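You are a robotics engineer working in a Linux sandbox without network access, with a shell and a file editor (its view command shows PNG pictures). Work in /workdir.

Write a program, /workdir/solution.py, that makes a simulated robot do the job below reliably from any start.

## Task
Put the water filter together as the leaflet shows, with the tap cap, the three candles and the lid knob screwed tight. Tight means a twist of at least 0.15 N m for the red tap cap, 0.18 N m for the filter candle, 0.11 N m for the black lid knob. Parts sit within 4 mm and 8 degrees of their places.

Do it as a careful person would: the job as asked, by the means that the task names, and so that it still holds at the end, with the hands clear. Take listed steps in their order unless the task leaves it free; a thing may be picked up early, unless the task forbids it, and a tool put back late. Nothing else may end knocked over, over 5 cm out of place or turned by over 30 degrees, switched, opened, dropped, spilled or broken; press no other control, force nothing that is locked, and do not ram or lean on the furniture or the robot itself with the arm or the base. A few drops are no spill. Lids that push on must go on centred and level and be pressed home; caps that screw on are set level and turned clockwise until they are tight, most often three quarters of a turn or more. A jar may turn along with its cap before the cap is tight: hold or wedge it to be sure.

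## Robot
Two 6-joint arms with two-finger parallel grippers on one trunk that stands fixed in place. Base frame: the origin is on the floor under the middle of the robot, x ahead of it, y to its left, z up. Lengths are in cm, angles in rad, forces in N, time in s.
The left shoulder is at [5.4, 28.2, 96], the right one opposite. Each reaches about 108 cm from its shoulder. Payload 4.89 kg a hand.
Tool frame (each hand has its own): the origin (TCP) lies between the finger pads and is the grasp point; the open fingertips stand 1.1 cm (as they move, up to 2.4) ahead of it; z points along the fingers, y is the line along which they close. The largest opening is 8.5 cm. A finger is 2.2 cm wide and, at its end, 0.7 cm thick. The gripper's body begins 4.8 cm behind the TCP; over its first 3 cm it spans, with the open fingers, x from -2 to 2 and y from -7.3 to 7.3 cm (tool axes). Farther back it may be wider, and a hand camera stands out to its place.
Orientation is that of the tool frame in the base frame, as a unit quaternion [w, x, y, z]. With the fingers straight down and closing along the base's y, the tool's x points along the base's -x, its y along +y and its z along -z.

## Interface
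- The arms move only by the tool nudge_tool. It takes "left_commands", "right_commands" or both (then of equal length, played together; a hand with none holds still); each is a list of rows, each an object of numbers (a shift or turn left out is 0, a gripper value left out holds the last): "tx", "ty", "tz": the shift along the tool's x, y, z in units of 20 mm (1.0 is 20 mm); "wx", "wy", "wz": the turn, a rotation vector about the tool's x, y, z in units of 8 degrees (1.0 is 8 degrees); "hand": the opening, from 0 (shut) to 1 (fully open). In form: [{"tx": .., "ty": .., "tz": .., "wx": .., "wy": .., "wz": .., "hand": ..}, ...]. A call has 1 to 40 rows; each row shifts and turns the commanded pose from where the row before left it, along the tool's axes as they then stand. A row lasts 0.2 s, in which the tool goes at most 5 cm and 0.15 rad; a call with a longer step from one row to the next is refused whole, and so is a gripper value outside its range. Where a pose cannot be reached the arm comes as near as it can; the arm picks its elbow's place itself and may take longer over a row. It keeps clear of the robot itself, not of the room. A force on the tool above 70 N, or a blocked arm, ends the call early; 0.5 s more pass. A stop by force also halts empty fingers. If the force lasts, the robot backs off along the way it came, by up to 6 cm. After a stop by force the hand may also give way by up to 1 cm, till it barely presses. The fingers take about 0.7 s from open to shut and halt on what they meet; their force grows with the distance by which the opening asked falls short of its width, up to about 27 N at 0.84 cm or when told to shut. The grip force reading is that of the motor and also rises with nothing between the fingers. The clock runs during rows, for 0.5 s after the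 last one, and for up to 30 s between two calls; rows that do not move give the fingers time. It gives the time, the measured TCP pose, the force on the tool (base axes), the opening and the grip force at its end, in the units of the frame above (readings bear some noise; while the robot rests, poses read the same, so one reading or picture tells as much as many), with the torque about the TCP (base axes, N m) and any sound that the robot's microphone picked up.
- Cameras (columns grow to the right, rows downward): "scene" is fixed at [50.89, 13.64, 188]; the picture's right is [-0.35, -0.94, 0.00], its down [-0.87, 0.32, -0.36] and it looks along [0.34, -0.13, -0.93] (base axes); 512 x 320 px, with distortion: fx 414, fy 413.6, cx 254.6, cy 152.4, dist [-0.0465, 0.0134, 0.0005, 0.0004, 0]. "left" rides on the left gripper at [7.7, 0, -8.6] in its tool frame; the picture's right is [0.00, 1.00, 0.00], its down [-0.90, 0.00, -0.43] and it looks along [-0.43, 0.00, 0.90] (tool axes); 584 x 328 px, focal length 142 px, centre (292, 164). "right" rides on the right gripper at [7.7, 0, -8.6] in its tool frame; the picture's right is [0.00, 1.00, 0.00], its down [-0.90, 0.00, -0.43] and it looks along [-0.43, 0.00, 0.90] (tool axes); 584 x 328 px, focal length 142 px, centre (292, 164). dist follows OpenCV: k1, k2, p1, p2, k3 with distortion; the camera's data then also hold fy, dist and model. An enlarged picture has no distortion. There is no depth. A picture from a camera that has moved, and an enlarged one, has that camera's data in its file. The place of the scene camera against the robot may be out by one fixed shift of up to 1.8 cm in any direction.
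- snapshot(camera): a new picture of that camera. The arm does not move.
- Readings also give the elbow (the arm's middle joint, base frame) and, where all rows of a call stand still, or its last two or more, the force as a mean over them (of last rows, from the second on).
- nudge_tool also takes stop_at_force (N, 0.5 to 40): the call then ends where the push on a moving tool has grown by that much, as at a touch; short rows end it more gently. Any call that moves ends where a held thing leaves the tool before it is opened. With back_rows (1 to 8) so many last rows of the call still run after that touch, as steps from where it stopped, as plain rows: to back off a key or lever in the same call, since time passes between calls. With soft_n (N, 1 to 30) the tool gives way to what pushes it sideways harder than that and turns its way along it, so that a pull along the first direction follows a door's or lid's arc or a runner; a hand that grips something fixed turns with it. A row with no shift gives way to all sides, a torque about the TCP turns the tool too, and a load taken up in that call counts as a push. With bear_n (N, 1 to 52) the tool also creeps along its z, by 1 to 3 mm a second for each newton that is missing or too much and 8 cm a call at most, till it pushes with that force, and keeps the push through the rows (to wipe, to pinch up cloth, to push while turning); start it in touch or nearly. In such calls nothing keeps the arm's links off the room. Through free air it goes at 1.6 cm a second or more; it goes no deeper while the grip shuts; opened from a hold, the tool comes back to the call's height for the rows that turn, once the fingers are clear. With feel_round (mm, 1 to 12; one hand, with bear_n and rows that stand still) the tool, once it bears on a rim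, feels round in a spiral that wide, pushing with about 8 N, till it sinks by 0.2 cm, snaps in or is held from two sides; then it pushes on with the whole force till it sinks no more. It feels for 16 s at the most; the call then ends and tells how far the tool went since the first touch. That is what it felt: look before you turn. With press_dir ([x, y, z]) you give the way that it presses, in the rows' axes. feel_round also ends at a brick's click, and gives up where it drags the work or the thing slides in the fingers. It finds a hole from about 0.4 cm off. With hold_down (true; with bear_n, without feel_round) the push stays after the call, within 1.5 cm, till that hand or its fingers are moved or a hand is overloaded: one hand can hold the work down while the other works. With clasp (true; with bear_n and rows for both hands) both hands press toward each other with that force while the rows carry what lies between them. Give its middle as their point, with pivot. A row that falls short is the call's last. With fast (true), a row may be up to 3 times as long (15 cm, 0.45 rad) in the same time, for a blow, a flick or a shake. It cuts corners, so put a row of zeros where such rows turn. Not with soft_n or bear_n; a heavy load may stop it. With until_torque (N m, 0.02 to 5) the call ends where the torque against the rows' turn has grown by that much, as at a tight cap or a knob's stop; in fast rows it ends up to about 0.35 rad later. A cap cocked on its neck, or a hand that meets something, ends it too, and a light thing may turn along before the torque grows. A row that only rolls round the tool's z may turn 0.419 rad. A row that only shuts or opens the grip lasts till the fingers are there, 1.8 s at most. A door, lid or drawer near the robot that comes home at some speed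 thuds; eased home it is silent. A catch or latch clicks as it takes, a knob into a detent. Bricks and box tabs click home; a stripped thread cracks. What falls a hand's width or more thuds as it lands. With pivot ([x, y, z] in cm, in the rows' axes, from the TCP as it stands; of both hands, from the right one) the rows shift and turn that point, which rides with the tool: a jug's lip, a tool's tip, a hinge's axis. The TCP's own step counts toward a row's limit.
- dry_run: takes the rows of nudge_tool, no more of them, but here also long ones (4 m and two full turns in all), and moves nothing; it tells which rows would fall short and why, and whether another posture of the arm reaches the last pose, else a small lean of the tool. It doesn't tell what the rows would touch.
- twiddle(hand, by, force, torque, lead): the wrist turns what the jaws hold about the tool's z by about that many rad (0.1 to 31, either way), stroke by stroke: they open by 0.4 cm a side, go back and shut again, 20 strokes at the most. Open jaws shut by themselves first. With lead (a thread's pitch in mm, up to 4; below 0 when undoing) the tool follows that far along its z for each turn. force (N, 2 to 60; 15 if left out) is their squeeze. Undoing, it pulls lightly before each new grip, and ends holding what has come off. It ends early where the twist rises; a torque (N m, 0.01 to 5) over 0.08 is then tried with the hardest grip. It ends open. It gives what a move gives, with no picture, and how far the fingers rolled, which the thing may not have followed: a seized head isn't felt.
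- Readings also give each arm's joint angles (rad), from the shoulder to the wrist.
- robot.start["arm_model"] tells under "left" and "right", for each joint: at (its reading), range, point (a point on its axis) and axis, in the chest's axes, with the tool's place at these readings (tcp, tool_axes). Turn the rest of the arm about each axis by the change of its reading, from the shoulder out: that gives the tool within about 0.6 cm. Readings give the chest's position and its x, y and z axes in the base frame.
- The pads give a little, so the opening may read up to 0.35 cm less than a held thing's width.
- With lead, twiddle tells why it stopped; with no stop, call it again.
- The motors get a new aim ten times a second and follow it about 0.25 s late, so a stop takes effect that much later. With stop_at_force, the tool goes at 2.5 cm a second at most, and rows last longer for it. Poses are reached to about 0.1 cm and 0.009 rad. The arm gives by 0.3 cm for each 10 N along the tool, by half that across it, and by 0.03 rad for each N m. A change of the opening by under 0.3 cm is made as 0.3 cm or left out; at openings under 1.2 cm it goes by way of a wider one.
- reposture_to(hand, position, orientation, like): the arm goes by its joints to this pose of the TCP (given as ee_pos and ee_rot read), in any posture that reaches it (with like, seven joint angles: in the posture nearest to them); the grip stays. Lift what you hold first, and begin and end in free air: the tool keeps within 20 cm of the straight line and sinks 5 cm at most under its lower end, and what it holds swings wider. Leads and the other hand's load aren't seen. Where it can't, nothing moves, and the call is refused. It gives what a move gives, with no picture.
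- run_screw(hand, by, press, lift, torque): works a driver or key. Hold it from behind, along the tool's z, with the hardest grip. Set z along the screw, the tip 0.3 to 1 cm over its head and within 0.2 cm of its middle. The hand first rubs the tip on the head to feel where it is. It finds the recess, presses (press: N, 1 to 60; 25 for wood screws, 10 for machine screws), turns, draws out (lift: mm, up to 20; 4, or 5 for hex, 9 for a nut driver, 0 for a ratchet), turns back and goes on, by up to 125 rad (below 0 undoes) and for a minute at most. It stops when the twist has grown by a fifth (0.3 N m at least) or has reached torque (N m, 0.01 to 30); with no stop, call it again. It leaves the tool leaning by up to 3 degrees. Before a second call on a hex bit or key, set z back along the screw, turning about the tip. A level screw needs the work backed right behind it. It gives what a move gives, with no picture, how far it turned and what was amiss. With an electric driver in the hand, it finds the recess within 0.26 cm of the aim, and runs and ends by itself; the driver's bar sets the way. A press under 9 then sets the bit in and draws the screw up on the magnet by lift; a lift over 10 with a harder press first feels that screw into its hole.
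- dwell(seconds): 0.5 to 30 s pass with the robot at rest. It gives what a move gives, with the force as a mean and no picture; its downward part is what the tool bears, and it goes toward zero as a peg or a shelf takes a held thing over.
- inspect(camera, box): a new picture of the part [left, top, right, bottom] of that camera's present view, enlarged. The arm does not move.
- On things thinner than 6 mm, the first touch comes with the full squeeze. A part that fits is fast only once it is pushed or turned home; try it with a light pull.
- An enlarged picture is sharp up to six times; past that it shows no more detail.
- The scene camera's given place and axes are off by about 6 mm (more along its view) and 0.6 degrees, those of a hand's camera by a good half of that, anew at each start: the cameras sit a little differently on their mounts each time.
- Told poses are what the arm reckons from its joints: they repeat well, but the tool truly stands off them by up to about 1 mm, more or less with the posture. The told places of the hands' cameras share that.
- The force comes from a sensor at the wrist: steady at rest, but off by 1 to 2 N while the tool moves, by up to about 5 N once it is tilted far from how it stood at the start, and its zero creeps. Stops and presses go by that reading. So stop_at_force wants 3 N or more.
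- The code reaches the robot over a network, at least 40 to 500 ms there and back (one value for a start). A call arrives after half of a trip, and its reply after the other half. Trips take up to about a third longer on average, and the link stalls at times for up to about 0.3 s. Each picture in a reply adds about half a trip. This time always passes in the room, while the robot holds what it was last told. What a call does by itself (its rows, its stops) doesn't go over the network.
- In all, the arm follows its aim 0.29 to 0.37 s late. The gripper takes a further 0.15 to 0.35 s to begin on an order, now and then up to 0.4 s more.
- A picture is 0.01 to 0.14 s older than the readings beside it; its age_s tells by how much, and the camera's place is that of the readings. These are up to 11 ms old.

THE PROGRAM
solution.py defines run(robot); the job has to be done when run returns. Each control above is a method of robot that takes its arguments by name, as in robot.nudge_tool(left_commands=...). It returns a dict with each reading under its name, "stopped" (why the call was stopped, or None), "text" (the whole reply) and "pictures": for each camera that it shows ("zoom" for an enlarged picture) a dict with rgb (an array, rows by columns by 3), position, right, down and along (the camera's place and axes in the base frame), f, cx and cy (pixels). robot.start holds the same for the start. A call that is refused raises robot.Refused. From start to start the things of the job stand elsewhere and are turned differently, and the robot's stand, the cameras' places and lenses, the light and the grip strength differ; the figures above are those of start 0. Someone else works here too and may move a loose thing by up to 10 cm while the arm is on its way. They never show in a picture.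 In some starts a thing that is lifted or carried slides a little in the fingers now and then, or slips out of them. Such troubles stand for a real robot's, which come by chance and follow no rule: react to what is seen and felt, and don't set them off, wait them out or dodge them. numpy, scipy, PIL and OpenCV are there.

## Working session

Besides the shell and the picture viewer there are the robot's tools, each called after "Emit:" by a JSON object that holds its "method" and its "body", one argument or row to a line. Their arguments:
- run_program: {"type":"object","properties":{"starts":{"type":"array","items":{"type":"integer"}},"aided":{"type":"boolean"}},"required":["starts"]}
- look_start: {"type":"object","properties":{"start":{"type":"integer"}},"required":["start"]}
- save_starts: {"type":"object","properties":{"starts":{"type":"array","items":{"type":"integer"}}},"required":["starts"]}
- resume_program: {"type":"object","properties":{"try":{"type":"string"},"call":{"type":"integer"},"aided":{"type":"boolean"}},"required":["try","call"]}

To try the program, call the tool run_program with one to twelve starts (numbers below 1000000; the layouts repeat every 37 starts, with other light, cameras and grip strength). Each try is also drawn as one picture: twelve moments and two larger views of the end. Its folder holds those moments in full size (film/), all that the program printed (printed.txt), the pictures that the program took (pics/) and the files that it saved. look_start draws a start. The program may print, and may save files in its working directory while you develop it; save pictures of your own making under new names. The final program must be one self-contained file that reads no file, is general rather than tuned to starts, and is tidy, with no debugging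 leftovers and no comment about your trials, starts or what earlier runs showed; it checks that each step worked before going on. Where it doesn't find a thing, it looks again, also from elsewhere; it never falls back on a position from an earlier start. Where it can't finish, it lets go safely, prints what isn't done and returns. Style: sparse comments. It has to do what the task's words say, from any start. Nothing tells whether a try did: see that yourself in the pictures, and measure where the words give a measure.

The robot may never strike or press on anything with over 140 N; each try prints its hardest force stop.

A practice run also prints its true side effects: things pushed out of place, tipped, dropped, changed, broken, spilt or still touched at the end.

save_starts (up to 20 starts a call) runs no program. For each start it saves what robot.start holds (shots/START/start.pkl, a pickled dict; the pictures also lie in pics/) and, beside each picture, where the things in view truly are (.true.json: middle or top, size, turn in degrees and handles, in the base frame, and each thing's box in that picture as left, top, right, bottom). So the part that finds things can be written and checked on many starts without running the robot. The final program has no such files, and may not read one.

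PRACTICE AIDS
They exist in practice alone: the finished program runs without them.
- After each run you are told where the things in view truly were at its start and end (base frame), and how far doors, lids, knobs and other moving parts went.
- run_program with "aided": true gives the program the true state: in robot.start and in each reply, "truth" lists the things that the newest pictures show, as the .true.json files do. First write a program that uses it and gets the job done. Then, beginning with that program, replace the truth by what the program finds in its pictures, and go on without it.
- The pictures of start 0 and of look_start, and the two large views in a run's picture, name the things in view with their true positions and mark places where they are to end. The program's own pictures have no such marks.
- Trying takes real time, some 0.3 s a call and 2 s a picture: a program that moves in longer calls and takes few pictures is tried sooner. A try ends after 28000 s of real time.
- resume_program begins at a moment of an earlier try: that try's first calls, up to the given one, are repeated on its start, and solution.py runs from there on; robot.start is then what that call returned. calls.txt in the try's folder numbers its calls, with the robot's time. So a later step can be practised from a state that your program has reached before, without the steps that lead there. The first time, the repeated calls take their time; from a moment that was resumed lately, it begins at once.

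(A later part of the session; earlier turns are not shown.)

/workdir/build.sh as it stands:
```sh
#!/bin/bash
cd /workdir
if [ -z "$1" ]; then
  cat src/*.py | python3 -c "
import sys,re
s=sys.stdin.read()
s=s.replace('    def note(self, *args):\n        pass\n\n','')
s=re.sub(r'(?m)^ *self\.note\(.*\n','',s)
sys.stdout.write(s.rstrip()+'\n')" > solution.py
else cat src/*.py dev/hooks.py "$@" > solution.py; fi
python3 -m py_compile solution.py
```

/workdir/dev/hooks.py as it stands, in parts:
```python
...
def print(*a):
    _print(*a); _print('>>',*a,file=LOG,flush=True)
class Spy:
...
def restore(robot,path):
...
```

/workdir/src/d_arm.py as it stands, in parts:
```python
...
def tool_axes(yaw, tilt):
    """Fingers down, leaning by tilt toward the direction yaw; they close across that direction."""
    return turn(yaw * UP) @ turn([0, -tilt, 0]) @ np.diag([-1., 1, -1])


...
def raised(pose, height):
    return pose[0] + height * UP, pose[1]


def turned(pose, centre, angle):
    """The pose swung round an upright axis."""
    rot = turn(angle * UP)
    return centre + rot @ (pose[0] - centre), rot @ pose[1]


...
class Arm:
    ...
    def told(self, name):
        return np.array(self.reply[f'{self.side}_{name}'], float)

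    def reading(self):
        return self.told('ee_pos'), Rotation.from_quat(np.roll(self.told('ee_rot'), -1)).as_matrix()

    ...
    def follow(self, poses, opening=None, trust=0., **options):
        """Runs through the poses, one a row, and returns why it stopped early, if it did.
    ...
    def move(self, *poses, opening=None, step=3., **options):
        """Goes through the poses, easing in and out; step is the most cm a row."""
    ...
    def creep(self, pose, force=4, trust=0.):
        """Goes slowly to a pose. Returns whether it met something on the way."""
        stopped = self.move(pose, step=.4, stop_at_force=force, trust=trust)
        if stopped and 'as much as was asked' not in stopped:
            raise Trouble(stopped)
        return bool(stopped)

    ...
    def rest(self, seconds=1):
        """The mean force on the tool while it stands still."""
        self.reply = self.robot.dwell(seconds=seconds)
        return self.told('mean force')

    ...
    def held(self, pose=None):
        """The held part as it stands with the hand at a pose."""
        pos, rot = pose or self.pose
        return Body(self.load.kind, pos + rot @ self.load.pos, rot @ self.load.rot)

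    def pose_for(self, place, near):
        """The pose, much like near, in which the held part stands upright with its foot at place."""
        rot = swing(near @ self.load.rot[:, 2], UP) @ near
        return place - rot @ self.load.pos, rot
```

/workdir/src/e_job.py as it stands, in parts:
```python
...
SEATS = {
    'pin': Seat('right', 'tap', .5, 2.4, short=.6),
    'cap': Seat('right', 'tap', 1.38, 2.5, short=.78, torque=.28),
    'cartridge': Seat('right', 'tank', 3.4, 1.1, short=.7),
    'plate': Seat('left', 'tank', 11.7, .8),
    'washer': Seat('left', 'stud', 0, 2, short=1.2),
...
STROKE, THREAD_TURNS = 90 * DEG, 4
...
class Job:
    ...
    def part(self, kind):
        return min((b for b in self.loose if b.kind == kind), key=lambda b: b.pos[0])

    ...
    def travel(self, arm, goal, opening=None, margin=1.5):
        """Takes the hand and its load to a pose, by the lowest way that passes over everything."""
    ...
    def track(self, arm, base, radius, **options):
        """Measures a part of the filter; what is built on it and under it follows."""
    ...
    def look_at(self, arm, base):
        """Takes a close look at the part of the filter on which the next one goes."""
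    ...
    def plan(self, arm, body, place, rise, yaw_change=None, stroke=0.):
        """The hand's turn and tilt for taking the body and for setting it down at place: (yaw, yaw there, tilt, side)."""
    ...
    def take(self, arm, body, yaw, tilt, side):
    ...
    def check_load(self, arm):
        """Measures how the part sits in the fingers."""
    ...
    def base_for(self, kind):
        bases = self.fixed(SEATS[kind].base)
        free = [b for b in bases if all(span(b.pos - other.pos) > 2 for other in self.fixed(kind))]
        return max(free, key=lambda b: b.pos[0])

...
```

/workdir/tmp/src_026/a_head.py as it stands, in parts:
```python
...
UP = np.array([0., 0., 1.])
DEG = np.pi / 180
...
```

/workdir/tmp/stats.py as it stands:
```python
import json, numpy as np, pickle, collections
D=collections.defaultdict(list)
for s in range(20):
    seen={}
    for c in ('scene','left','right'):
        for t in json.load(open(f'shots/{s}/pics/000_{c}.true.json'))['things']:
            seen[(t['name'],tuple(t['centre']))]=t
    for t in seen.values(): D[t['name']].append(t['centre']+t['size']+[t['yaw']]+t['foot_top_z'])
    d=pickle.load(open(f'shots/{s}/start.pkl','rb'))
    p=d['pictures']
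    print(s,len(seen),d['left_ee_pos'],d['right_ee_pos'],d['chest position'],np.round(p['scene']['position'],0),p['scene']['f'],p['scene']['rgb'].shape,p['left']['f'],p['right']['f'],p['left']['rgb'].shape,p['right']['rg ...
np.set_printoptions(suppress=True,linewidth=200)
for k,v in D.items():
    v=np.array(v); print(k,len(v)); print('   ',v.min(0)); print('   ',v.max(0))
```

View /workdir/tmp/m.png

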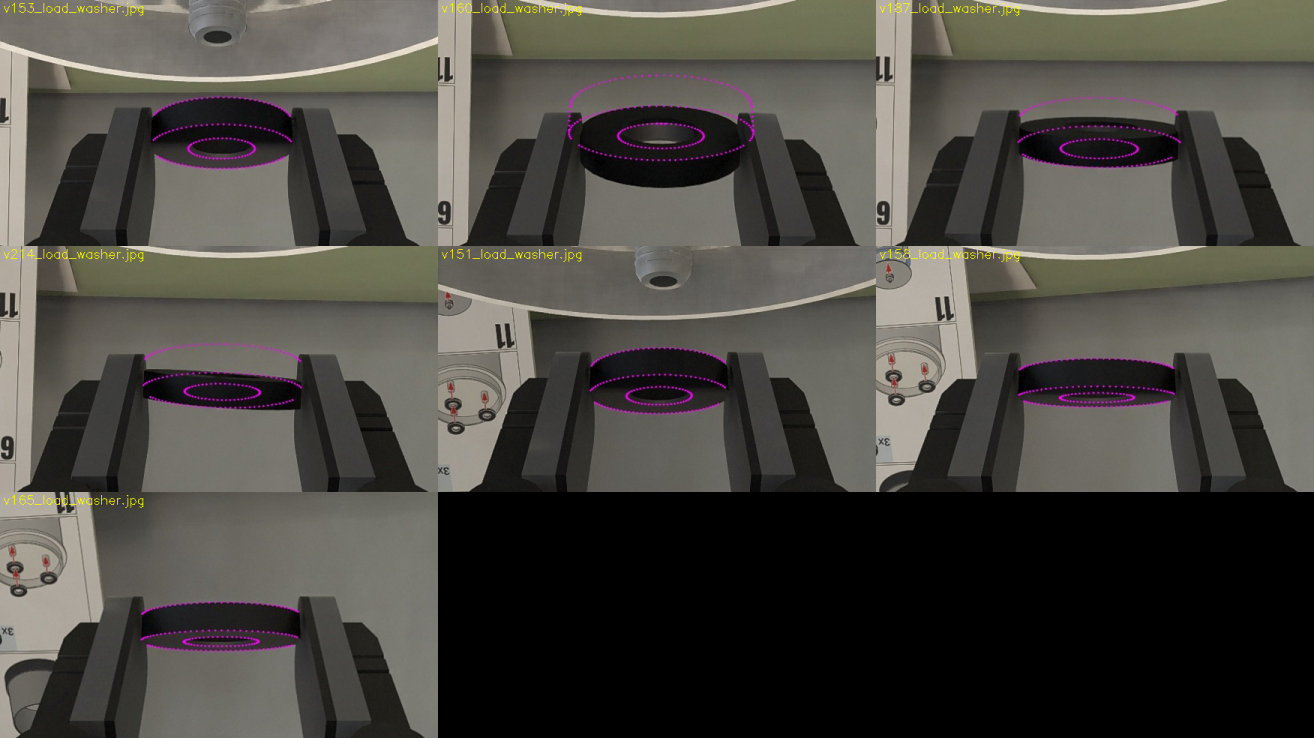

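```bash
cd /workdir && ls runs/028_start18/state* runs/028_start16/state*; cat > dev/x2.py <<'EOF'
def run(robot):
    import glob
    robot=Spy(robot); job=restore(robot,sorted(glob.glob('/workdir/runs/028_start18/state_01*'))[0])
    arm=job.right; kind='cap'; seat,base=SEATS[kind],job.base_for(kind); body=job.part(kind)
    job.look_at(arm,base)
    yaw,there,tilt,side=job.plan(arm,body,base.pos+seat.height*UP,5.5,None,STROKE)
    job.take(arm,body,yaw,tilt,side)
    near=tool_axes(there,tilt)
    def pose(h,d=(0,0,0)): return arm.pose_for(base.pos+(seat.height+h)*UP+d,near)
    def say(t):
        f=arm.rest(.6); print(t,arm.held().pos-base.pos-seat.height*UP,'F',f-f0,'T',(arm.told('ft_torque')-t0)*100)
    job.travel(arm,pose(4.5)); job.check_load(arm); job.track(arm,base,.5)
    for d in ((0,0,0),(.12,0,0),(-.12,0,0),(0,.12,0),(0,-.12,0),(0,0,0)):
        arm.creep(pose(3.5,d),trust=1); arm.creep(pose(2.8,d),trust=1); f0=arm.rest(.6); t0=arm.told('ft_torque')
        arm.creep(pose(.3,d)); say(str(d))
        if d!=(0,0,0) or 'once' not in dir():
            once=1; arm.move(pose(4.5),step=1); job.track(arm,base,.5)
    start,centre=arm.commanded,arm.held(arm.commanded).pos
    for a in (20,40,20,0):
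        arm.move(raised(turned(start,centre,a*DEG),-.1),step=1); say('wiggle %d'%a)
    arm.creep(pose(.3)); say('again')
EOF
./build.sh dev/x2.py
```

```text
runs/028_start16/state_00_030.pkl
runs/028_start16/state_01_051.pkl
runs/028_start16/state_02_079.pkl
runs/028_start16/state_03_111.pkl
runs/028_start16/state_04_139.pkl
runs/028_start16/state_04_164.pkl
runs/028_start16/state_04_191.pkl
runs/028_start18/state_00_030.pkl
runs/028_start18/state_01_053.pkl
runs/028_start18/state_01_083.pkl
runs/028_start18/state_01_093.pkl
```

Emit:
{"method": "resume_program", "body": {
  "try": "028_start18",
  "call": 53
}}

```text
start 18: the program ran to its end; ended at 186 s after 67 calls; force stops 0; side effects: wf tap cap is still touched; picture: runs/029_start18/film.png
truly, at the start (base frame, cm): steel lower tank middle [81.3, -2.9, 80.2], turned -87.0 degrees; orange valve pin middle [69.2, -18.7, 75.7], turned -112.0 degrees; mineral cartridge middle [72.2, -24.6, 77.4], turned -65.0 degrees; candle plate middle [96.3, 18.3, 75.6], turned -96.0 degrees; black washer middle [101.9, 34.1, 75.5], turned -94.0 degrees; black washer middle [95.5, 34.5, 75.5], turned -94.0 degrees; black washer middle [89.0, 35.0, 75.5], turned -94.0 degrees; yellow sealing ring middle [72.8, 36.6, 74.4], turned -102.0 degrees; clear upper tank middle [73.7, -45.1, 79.0], turned -105.0 degrees; blue sieve middle [94.6, -22.5, 74.9], turned -89.0 degrees; steel lid middle [69.1, 16.8, 76.1], turned -95.0 degrees; red tap cap middle [64.6, -14.2, 75.5], turned -101.0 degrees; filter candle middle [76.4, -15.0, 77.6], turned -80.0 degrees; filter candle middle [82.2, -18.6, 77.6], turned -109.0 degrees; filter candle middle [78.8, -26.7, 77.6], turned -101.0 degrees; black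 lid knob middle [98.7, -37.4, 75.2], turned -76.0 degrees
truly, at the end (base frame, cm): steel lower tank middle [80.8, -2.9, 80.2], turned -86.0 degrees; orange valve pin middle [71.5, -3.7, 80.3], turned -73.0 degrees; mineral cartridge middle [72.2, -24.6, 77.4], turned -65.0 degrees; candle plate middle [96.3, 18.3, 75.6], turned -96.0 degrees; black washer middle [101.9, 34.1, 75.5], turned -94.0 degrees; black washer middle [95.5, 34.5, 75.5], turned -94.0 degrees; black washer middle [89.0, 35.0, 75.5], turned -94.0 degrees; yellow sealing ring middle [72.8, 36.6, 74.4], turned -102.0 degrees; clear upper tank middle [73.7, -45.1, 79.0], turned -105.0 degrees; blue sieve middle [94.6, -22.5, 74.9], turned -89.0 degrees; steel lid middle [69.1, 16.8, 76.1], turned -95.0 degrees; red tap cap middle [71.5, -3.6, 81.8], turned -59.0 degrees; filter candle middle [76.4, -15.0, 77.6], turned -80.0 degrees; filter candle middle [82.2, -18.6, 77.6], turned -109.0 degrees; filter candle middle [78.8, -26.7, 77.6], turned -101.0 degrees; black lid knob middle [98.7, -37.4, 75.2], turned -76.0 degrees
(0, 0, 0) [0.05 0.04 0.8 ] F [0.4  0.87 0.44] T [-11.   6.  -5.]
(0.12, 0, 0) [ 0.14 -0.04  0.93] F [-0.08 -0.05 -0.82] T [ 2.  1. -2.]
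(-0.12, 0, 0) [-0.07  0.02  1.23] F [1.84 0.3  0.66] T [  8. -12.   1.]
(0, 0.12, 0) [-0.03  0.14  0.78] F [0.51 0.14 0.44] T [-1. 26. -4.]
(0, -0.12, 0) [ 0.07 -0.09  1.23] F [-0.14  1.87  0.71] T [ 5. -1.  1.]
(0, 0, 0) [-0.03  0.04  1.16] F [-0.17 -0.14 -0.17] T [ 1. -1. -2.]
wiggle 20 [-0.06 -0.04  1.07] F [-0.33 -0.25 -0.57] T [ 5. -9. -9.]
wiggle 40 [-0.09 -0.03  1.02] F [-0.71  0.26 -1.2 ] T [  4. -13. -12.]
wiggle 20 [-0.04  0.02  1.04] F [-0.24 -0.25 -0.58] T [ 8. -6. -5.]
wiggle 0 [-0.06 -0.01  1.07] F [ 0.17 -0.22 -0.64] T [ 5. -2. -2.]
again [-0.08 -0.04  0.79] F [0.52 0.46 0.63] T [-9.  5. -3.]
```

```bash
cd /workdir && grep 'measure tap' runs/029_start18/log.txt; python3 - <<'EOF'
s=open('dev/x2.py').read()
i=s.index("    for d in ((0,0,0)")
s=s[:i]+'''    for d in ((-.15,0,0),(0,-.15,0),(.2,0,0),(0,.2,0),(-.15,-.15,0),(.15,-.15,0)):
        arm.creep(pose(3.5,d),trust=1); arm.creep(pose(2.8,d),trust=1); f0=arm.rest(.6); t0=arm.told('ft_torque')
        arm.creep(pose(.3,d)); say(str(d))
        for k in range(2):
            if arm.held().pos[2]<base.pos[2]+seat.height+.9: break
            start,centre=arm.commanded,arm.held(arm.commanded).pos
            arm.follow([raised(turned(start,centre,-a*DEG),-.35) for a in (0,0,-5,-10,-15,-20,-25,-30,-25,-20,-15,-10,-5,0)],trust=0); say(' wiggle')
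            arm.aim=arm.reading()
            arm.creep(pose(.3,d)); say(' again')
        arm.move(pose(4.5),step=1); job.track(arm,base,.5); print('   base',base.pos)
'''
open('dev/x2.py','w').write(s)
EOF
./build.sh dev/x2.py
```

```text
56 measure tap [71.82 -3.32 78.1 ] lean 0.0 0.79 0.87 [ 0.04 -0.01 -0.  ]
70 measure tap [71.73 -3.43 78.1 ] lean 0.0 0.62 0.84 [-0.09 -0.11 -0.  ]
77 measure tap [71.62 -3.53 78.1 ] lean 0.0 0.57 0.85 [-0.11 -0.11 -0.  ]
84 measure tap [71.62 -3.67 78.1 ] lean 0.0 0.58 0.84 [ 0.   -0.13 -0.  ]
91 measure tap [71.63 -3.67 78.1 ] lean 0.0 0.58 0.84 [ 0.01 -0.   -0.  ]
98 measure tap [71.47 -3.63 78.1 ] lean 0.0 0.59 0.82 [-0.16  0.03 -0.  ]
105 measure tap [71.47 -3.65 78.1 ] lean 0.0 0.59 0.84 [ 0.   -0.02 -0.  ]
```

Emit:
{"method": "resume_program", "body": {
  "try": "028_start18",
  "call": 53
}}

```text
start 18: the program ran to its end; ended at 230 s after 95 calls; force stops 0; side effects: wf tap cap is still touched; picture: runs/030_start18/film.png
truly, at the start (base frame, cm): steel lower tank middle [81.3, -2.9, 80.2], turned -87.0 degrees; orange valve pin middle [69.2, -18.7, 75.7], turned -112.0 degrees; mineral cartridge middle [72.2, -24.6, 77.4], turned -65.0 degrees; candle plate middle [96.3, 18.3, 75.6], turned -96.0 degrees; black washer middle [101.9, 34.1, 75.5], turned -94.0 degrees; black washer middle [95.5, 34.5, 75.5], turned -94.0 degrees; black washer middle [89.0, 35.0, 75.5], turned -94.0 degrees; yellow sealing ring middle [72.8, 36.6, 74.4], turned -102.0 degrees; clear upper tank middle [73.7, -45.1, 79.0], turned -105.0 degrees; blue sieve middle [94.6, -22.5, 74.9], turned -89.0 degrees; steel lid middle [69.1, 16.8, 76.1], turned -95.0 degrees; red tap cap middle [64.6, -14.2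, 75.5], turned -101.0 degrees; filter candle middle [76.4, -15.0, 77.6], turned -80.0 degrees; filter candle middle [82.2, -18.6, 77.6], turned -109.0 degrees; filter candle middle [78.8, -26.7, 77.6], turned -101.0 degrees; black lid knob middle [98.7, -37.4, 75.2], turned -76.0 degrees
truly, at the end (base frame, cm): steel lower tank middle [79.8, -2.5, 82.2], turned -78.0 degrees; mineral cartridge middle [72.2, -24.6, 77.4], turned -65.0 degrees; candle plate middle [96.3, 18.3, 75.6], turned -96.0 degrees; black washer middle [101.9, 34.1, 75.5], turned -94.0 degrees; black washer middle [95.5, 34.5, 75.5], turned -94.0 degrees; black washer middle [89.0, 35.0, 75.5], turned -94.0 degrees; yellow sealing ring middle [72.8, 36.6, 74.4], turned -102.0 degrees; clear upper tank middle [73.7, -45.1, 79.0], turned -105.0 degrees; blue sieve middle [94.6, -22.5, 74.9], turned -89.0 degrees; steel lid middle [69.1, 16.8, 76.1], turned -95.0 degrees; red tap cap middle [71.0, -4.0, 85.4], turned -90.0 degrees; filter candle middle [76.4, -15.0, 77.6], turned -80.0 degrees; filter candle middle [82.2, -18.6, 77.6], turned -109.0 degrees; filter candle middle [78.8, -26.7, 77.6], turned -101.0 degrees; black lid knob middle [98.7, -37.4, 75.2], turned -76.0 degrees
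(-0.15, 0, 0) [-0.16  0.02  1.33] F [0.17 0.48 0.42] T [-12.   0.  -5.]
 wiggle [-0.01  0.01  0.93] F [ 3.9   1.44 -0.5 ] T [  2. -10.  -4.]
 again [-0.04 -0.    0.82] F [4.5  1.03 0.07] T [10. 13. -5.]
   base [71.46 -3.54 78.1 ]
(0, -0.15, 0) [ 0.02 -0.06  1.26] F [0.45 0.89 0.24] T [4. 6. 1.]
 wiggle [-0.04 -0.11  0.78] F [ 0.73  2.44 -0.59] T [4. 4. 2.]
 again [-0.03 -0.11  0.78] F [ 0.18  0.25 -0.34] T [ 2.  0. -2.]
   base [71.3  -3.79 78.1 ]
(0.2, 0, 0) [0.16 0.03 1.16] F [-0.3  -0.05  0.05] T [-2.  1.  2.]
 wiggle [0.37 0.03 0.78] F [ 5.63 -0.05 -0.2 ] T [17.  4.  1.]
 again [0.35 0.03 0.79] F [ 4.64  0.5  -0.29] T [ 27. -12.  -2.]
   base [71.3  -3.79 78.1 ]
(0, 0.2, 0) [-0.19  0.02  4.58] F [-0.62 -0.07 -0.39] T [-5. 13. -4.]
 wiggle [-0.07  0.05  4.32] F [ 0.19 -0.2   0.58] T [ 6. -9.  1.]
 again [-0.17  0.06  4.23] F [ 0.69  0.28 -1.21] T [-4. 12. -1.]
 wiggle [-0.13  0.04  3.96] F [-0.54 -0.47  1.54] T [ 19. -10.  -5.]
 again [-0.16  0.01  3.94] F [-0.17 -0.26 -0.85] T [ 0. 24. -4.]
   base [71.3  -3.79 78.1 ]
(-0.15, -0.15, 0) [-0.12 -0.04  4.26] F [ 0.06  0.69 -1.14] T [-5. -5. -2.]
 wiggle [-0.04  0.01  3.97] F [0.19 0.28 1.9 ] T [  9. -33.  -4.]
 again [-0.12 -0.1   3.84] F [-0.32  0.05  0.3 ] T [ -2. -13.   0.]
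 wiggle [-0.06 -0.09  3.56] F [-0.17  0.09  1.87] T [  4. -31.   1.]
 again [-0.08 -0.05  3.58] F [-0.22  0.6  -0.34] T [ -9. -13.   1.]
   base [71.3  -3.79 78.1 ]
(0.15, -0.15, 0) [-0.    0.02  4.41] F [-1.03 -0.13  1.36] T [  3. -15.   7.]
 wiggle [0.04 0.   4.16] F [-0.98 -0.13  1.9 ] T [  8. -27.   2.]
 again [0.01 0.04 4.16] F [-0.25  0.09  0.28] T [  3. -11.   9.]
 wiggle [ 0.01 -0.04  3.88] F [-1.87 -0.15  3.31] T [  6. -39.   3.]
 again [-0.03  0.01  3.86] F [-0.8  -0.16  0.57] T [-1.  6. 12.]
   base [71.3  -3.79 78.1 ]
```

```bash
cd /workdir && python3 dev/stats.py 028 | grep -E '^(load .*shift|down|plan)' ; grep -h around runs/028*/log.txt | awk '$NF>0.7{k=$3; v=$(NF-1); if(!(k in m)||v<m[k])m[k]=v; n[k]++} END{for(k in m)print k,n[k],m[k]}'
```

```text
down candle 4 25 med 0.78 | 0.86 17:250, 0.82 11:237, 0.82 13:274
down cap 0 2 med 0.73 | 0.75 18:76, 0.73 16:73
down cap 4 11 med 1.10 | 1.20 17:72, 1.17 18:73, 1.17 8:72
down cap 9 7 med 0.80 | 1.14 18:74, 1.07 16:71, 0.95 12:71
down cartridge 4 10 med 0.75 | 0.80 16:100, 0.78 10:98, 0.78 8:100
down knob 4 8 med 0.52 | 1.18 9:392, 0.55 12:432, 0.54 17:386
down knob 9 1 med 0.55 | 0.55 9:393
down lid 4 8 med 0.04 | 0.07 9:371, 0.05 11:378, 0.04 10:365
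down pin 4 11 med 0.14 | 0.43 10:49, 0.22 11:49, 0.22 12:48
down plate 4 10 med 0.05 | 0.09 9:130, 0.08 19:132, 0.07 13:131
down ring 4 8 med 1.33 | 1.42 10:301, 1.37 12:347, 1.36 19:308
down sieve 4 8 med 0.02 | 0.06 10:344, 0.06 17:344, 0.04 11:357
down upper tank 4 8 med 0.02 | 0.19 15:332, 0.14 9:329, 0.05 11:336
down washer 4 39 med 0.71 | 1.88 16:185, 1.87 16:212, 1.80 11:186
load candle -shift 50 med 0.04 | 0.09 19:251, 0.08 17:245, 0.08 17:217
load cap -shift 22 med 0.05 | 0.16 10:67, 0.15 10:64, 0.12 17:67
load cartridge -shift 20 med 0.04 | 0.10 16:92, 0.07 16:95, 0.06 13:90
load knob -shift 16 med 0.15 | 0.24 17:381, 0.24 9:387, 0.23 9:385
load lid -shift 16 med 0.01 | 0.04 11:371, 0.04 10:358, 0.03 15:367
load pin -shift 22 med 0.09 | 0.18 17:42, 0.17 17:44, 0.15 16:41
load plate -shift 20 med 0.03 | 0.20 12:124, 0.17 10:124, 0.15 19:125
load ring -shift 16 med 0.04 | 0.07 13:293, 0.07 17:294, 0.06 11:307
load sieve -shift 16 med 0.03 | 0.09 17:337, 0.07 19:344, 0.06 11:350
load upper tank -shift 16 med 0.09 | 0.16 17:316, 0.14 19:323, 0.14 15:325
load washer -shift 73 med 0.04 | 1.44 16:160, 0.23 16:187, 0.21 16:214
plan candle -cost 25 med 1.16 | 3.24 11:271 [-1. 50. 10.], 2.16 13:257 [29. 21.  5.], 2.04 9:263 [-1. 20.  5.]
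plan cap -cost 11 med 2.50 | 4.79 15:55 [121.  50.  25.], 2.69 13:54 [ 2. 51. 30.], 2.59 8:55 [-39.  49.  20.]
plan cartridge -cost 10 med 0.26 | 0.77 8:82 [ 4. 17. 10.], 0.41 12:80 [-39.  17.   5.], 0.26 11:81 [ 5. 18.  5.]
plan knob -cost 8 med 1.75 | 2.04 11:384 [-7. 68. 20.], 2.03 19:378 [-5. 67. 20.], 1.80 9:377 [-7. 67. 15.]
plan lid -cost 8 med 0.79 | 1.09 19:357 [-11. -31.  20.], 1.05 11:363 [-10. -20.  20.], 0.97 9:356 [-10. -31.  15.]
plan pin -cost 11 med 1.49 | 1.79 8:32 [23. 19.  0.], 1.58 18:32 [-21.  20.   0.], 1.58 19:32 [43. 19.  0.]
plan plate -cost 10 med 0.60 | 1.42 16:117 [-48. -45.  15.], 1.23 8:117 [33. 10. 10.], 0.94 19:116 [13. 35.  0.]
plan ring -cost 8 med 7.92 | 12.47 12:330 [  9. -91.   0.], 12.20 19:291 [  10. -101.    0.], 10.48 15:293 [  7. -91.   0.]
plan sieve -cost 8 med 0.52 | 0.79 11:341 [ 3. 18. 15.], 0.79 19:335 [ 4. 17. 15.], 0.52 12:374 [ 3. 17. 10.]
plan upper tank -cost 8 med 0.23 | 0.49 19:314 [-14.  67.   5.], 0.45 11:320 [-16.  88.   0.], 0.23 12:353 [-12.  67.   0.]
plan washer -cost 31 med 2.45 | 4.34 19:192 [  5. -93.  35.], 4.07 8:165 [  1. -93.  35.], 3.81 12:224 [-15.  36.  20.]
sieve 15 0.87
cap 3 0.81
washer 45 0.45
lid 9 0.72
cartridge 11 0.73
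ring 1 0.96
upper 9 0.57
candle 59 0.46
knob 12 0.65
```

```bash
cd /workdir && wc -l src/* && cat build.sh && cat src/a_head.py src/b_shapes.py
```

```text
   56 src/a_head.py
  121 src/b_shapes.py
  270 src/c_vision.py
  210 src/d_arm.py
  556 src/e_job.py
 1213 total
#!/bin/bash
cd /workdir
if [ -z "$1" ]; then
  cat src/*.py | python3 -c "
import sys,re
s=sys.stdin.read()
s=s.replace('    def note(self, *args):\n        pass\n\n','')
s=re.sub(r'(?m)^ *self\.note\(.*\n','',s)
sys.stdout.write(s.rstrip()+'\n')" > solution.py
else cat src/*.py dev/hooks.py "$@" > solution.py; fi
python3 -m py_compile solution.py
"""Assembles the water filter: pin, tap cap, cartridge, plate, washers, candles, ring, upper tank, sieve, lid, knob.

Every part is a solid of revolution. Its outline is fitted to pictures of the hand cameras, on the table, in the
fingers and in its place. Lengths are in cm, angles in rad.
"""
from functools import cached_property

import cv2
import numpy as np
from scipy.ndimage import distance_transform_edt, maximum_filter
from scipy.spatial.transform import Rotation

UP = np.array([0., 0., 1.])
DEG = np.pi / 180
TABLE = 74.


class Trouble(Exception):
    """A step has not worked."""


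def turn(vector):
    return Rotation.from_rotvec(vector).as_matrix()


def turn_of(matrix):
    return Rotation.from_matrix(matrix).as_rotvec()


def heading(angle):
    return np.array([np.cos(angle), np.sin(angle), 0.])


def bearing(vector):
    return np.arctan2(vector[1], vector[0])


def wrap(angle, period=2 * np.pi):
    return (angle + period / 2) % period - period / 2


def span(vector):
    return np.hypot(vector[..., 0], vector[..., 1])


def unit(vector):
    return vector / np.linalg.norm(vector)


def swing(a, b):
    """The shortest rotation that takes direction a to direction b."""
    axis = np.cross(a, b)
    size = np.linalg.norm(axis)
    return turn(axis / max(size, 1e-9) * np.arctan2(size, a @ b))


# ---------------------------------------------------------------- the parts

class Shape:
    """A profile of (radius, height, edge, colour) points, running from the bottom round the outside to the top.

    edge weighs how clearly that circle shows; colour is that of the face which ends there.
    """
    CELL = .05

    def __init__(self, *points, glass=False):
        self.profile = np.array([p[:2] for p in points], float)
        self.edges = [p[2] for p in points]
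        self.colours = [p[3] if len(p) > 3 else None for p in points]
        self.glass = glass
        self.radius, self.height = self.profile.max(0)

    @cached_property
    def distances(self):
        """Distance to the solid and all that lies under it, by height (from -4) and radius."""
        solid = np.zeros((int((self.height + 8) / self.CELL), int((self.radius + 4) / self.CELL)), np.uint8)
        cv2.fillPoly(solid, [np.round((self.profile + [0, 4]) / self.CELL).astype(np.int32)], 1)
        solid = np.maximum.accumulate(solid[::-1], 0)[::-1]
        return (distance_transform_edt(1 - solid) - distance_transform_edt(solid)) * self.CELL

    def hides(self, points, eye):
        """Which points the solid hides from the eye, both in its own frame."""
        rays = eye - points
        length = np.linalg.norm(rays, axis=1)[:, None]
        (r0, z0), (r1, z1) = self.profile[:-1].T, self.profile[1:].T
        flat = z0 == z1
        slope = (r1 - r0) / np.where(flat, 1, z1 - z0)
        (x, y, z), (dx, dy, dz) = points.T[..., None], (rays / length).T[..., None]
        t = (z0 - z) / np.where(np.abs(dz) < 1e-9, 1e-9, dz)
        r = np.hypot(x + t * dx, y + t * dy)
        hit = flat & (t > .06) & (t < length) & ((r - r0) * (r - r1) < 0)
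        r = r0 + slope * (z - z0)
        a, b, c = dx * dx + dy * dy - (slope * dz) ** 2, x * dx + y * dy - r * slope * dz, x * x + y * y - r * r
        root = np.sqrt(np.maximum(b * b - a * c, 0))
        for sign in (-1, 1):
            t = (sign * root - b) / np.where(np.abs(a) < 1e-9, 1e-9, a)
            hit |= ~flat & (root > 0) & (t > .06) & (t < length) & ((z + t * dz - z0) * (z + t * dz - z1) < 0)
        return hit.any(1)


SHAPES = {
    'tank': Shape((0, 0, 0), (7.98, 0, .5), (7.98, 2.5, .5, 'black'), (7.48, 3, .5), (7.48, 12.5, 1), (7.25, 12.5, .5),
                  (7.25, 3.4, .3), (2.7, 3.4, .3), (2.7, 4.5, .5), (2.35, 4.5, .3), (2.35, 3.4, .3), (0, 3.4, 0, 'grey')),
    'tap': Shape((0, 0, 0), (1.1, 0, .7), (1.1, 2.8, .7, 'white'), (1, 2.9, .3), (.77, 2.9, .3, 'white'), (.66, 2.78, 1),
                 (.66, .5, 0), (0, .5, 0)),
    'pin': Shape((0, 0, 0), (.48, 0, 0), (.6, .12, .7), (.6, 3.28, 1, 'orange'), (.48, 3.4, .4), (0, 3.4, 0, 'orange')),
    'cap': Shape((0, 0, 0), (1.55, 0, .7), (1.55, 2.9, 1, 'red'), (1.4, 3.05, .4), (0, 3.05, 0, 'red')),
    'cartridge': Shape((0, 0, 0), (2.1, 0, 0), (2.25, .15, .7), (2.25, 1.57, .7, 'white'), (2.25, 5.17, .7),
                       (2.25, 6.6, 1, 'white'), (2.1, 6.75, .4), (0, 6.75, 0, 'white')),
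    'plate': Shape((0, 0, 0), (6.9, 0, 0), (7.1, .8, 0), (7.9, .8, .7), (7.9, 1.3, 1), (7.08, 1.3, .5, 'white'),
                   (7.08, 2.9, .5), (6.88, 3.1, .3), (6.6, 3.1, 1, 'white'), (6.6, 1.3, .5), (0, 1.3, 0, 'white')),
    'stud': Shape((0, 0, 0), (.58, 0, .3), (.58, 1.85, .3, 'white'), (.45, 2, .3), (.3, 2, 1), (0, 2, 0, 'black')),
    'washer': Shape((.68, .05, .5), (1.6, 0, .7), (1.6, .5, 1, 'black'), (.75, .5, .7, 'black'), (.68, .05, 0)),
    'candle': Shape((0, 0, 0), (1.8, 0, .7), (1.8, 1.8, 1, 'blue'), (1.8, 6.2, 0, 'white'), (1.5, 6.9, 1),
                    (0, 7.2, 0, 'white')),
    'ring': Shape((7.16, 0, .5), (7.9, 0, .7), (7.9, .88, 1), (7.2, .88, 1, 'yellow'), (7.16, 0, 0)),
    'upper tank': Shape((7.2, 0, .5), (7.5, 0, 1), (7.5, 10, 1, 'teal'), (7.2, 10, .5), (7.2, 0, 0), glass=True),
    'sieve': Shape((0, 0, 0), (6.9, 0, .3), (6.9, 1.4, 0), (7.8, 1.4, .5), (7.8, 1.78, 1), (6.63, 1.78, 1, 'blue'),
                   (6.63, .33, 1), (.79, .33, 1), (.79, 1.78, .5, 'blue'), (0, 1.78, 0, 'blue')),
    'lid': Shape((0, 0, 0), (6.5, 0, 0), (6.5, .7, 0), (7.8, .7, .5), (7.8, .94, 1), (1.3, 1.6, .5, 'grey'),
                 (1.3, 2.8, .5), (.36, 2.8, .3), (.36, 4.2, .3), (0, 4.2, 0)),
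    'knob': Shape((0, 0, 0), (1.6, 0, 1), (1.6, 2.2, .5, 'black'), (1.31, 2.5, .3), (0, 2.5, 0, 'black')),
}


class Body:
    """A part: the middle of its foot, and its axes."""

    def __init__(self, kind, pos, rot=None):
        self.kind, self.shape = kind, SHAPES[kind]
        self.pos = np.array(pos, float)
        self.rot = np.eye(3) if rot is None else np.array(rot)

    def copy(self):
        return Body(self.kind, self.pos, self.rot)

    @property
    def middle(self):
        return self.pos + self.rot[:, 2] * self.shape.height / 2

    @property
    def top(self):
        return self.pos[2] + self.shape.height

    @property
    def lean(self):
        return np.arccos(np.clip(self.rot[2, 2], -1, 1))

    def local(self, points):
        return (points - self.pos) @ np.linalg.inv(self.rot).T

    def world(self, points):
        return points @ self.rot.T + self.pos

    def distance(self, points):
        table, cell = self.shape.distances, self.shape.CELL
        p = self.local(points)
        rows = np.clip(np.round((p[..., 2] + 4) / cell).astype(int), 0, table.shape[0] - 1)
        return table[rows, np.minimum(np.round(span(p) / cell).astype(int), table.shape[1] - 1)]


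def finger_tip(opening):
    """How far the fingertips stand ahead of the TCP."""
    return np.sqrt(5.67 ** 2 - (opening / 2 - .55) ** 2) - 3.25


def hand_boxes(opening):
    """The gripper as boxes (low corner, high corner) in the tool frame."""
    y, z = opening / 2, finger_tip(opening)
    finger = [((-1.1, y, z - 3.8), (1.1, y + .7, z)), ((-.8, y + .7, z - 4.2), (.8, y + 1.25, z - .55)),
              ((-1.5, y, z - 5.6), (1.5, y + 3.1, z - 3.9)), ((-1.5, 2, -9.8), (1.5, min(7.3, y + 5.2), z - 5.6))]
    mirrored = [((a[0], -b[1], a[2]), (b[0], -a[1], b[2])) for a, b in finger]
    body = [((-2, -4.2, -9), (2, 4.2, -4.8)), ((-5.4, -3.8, -15), (3.8, 3.8, -9)),
            ((-5, -5, -30), (5, 5, -15)), ((6.4, -2.2, -12), (10, 2.2, -8))]
    return np.array(finger + mirrored + body)
```

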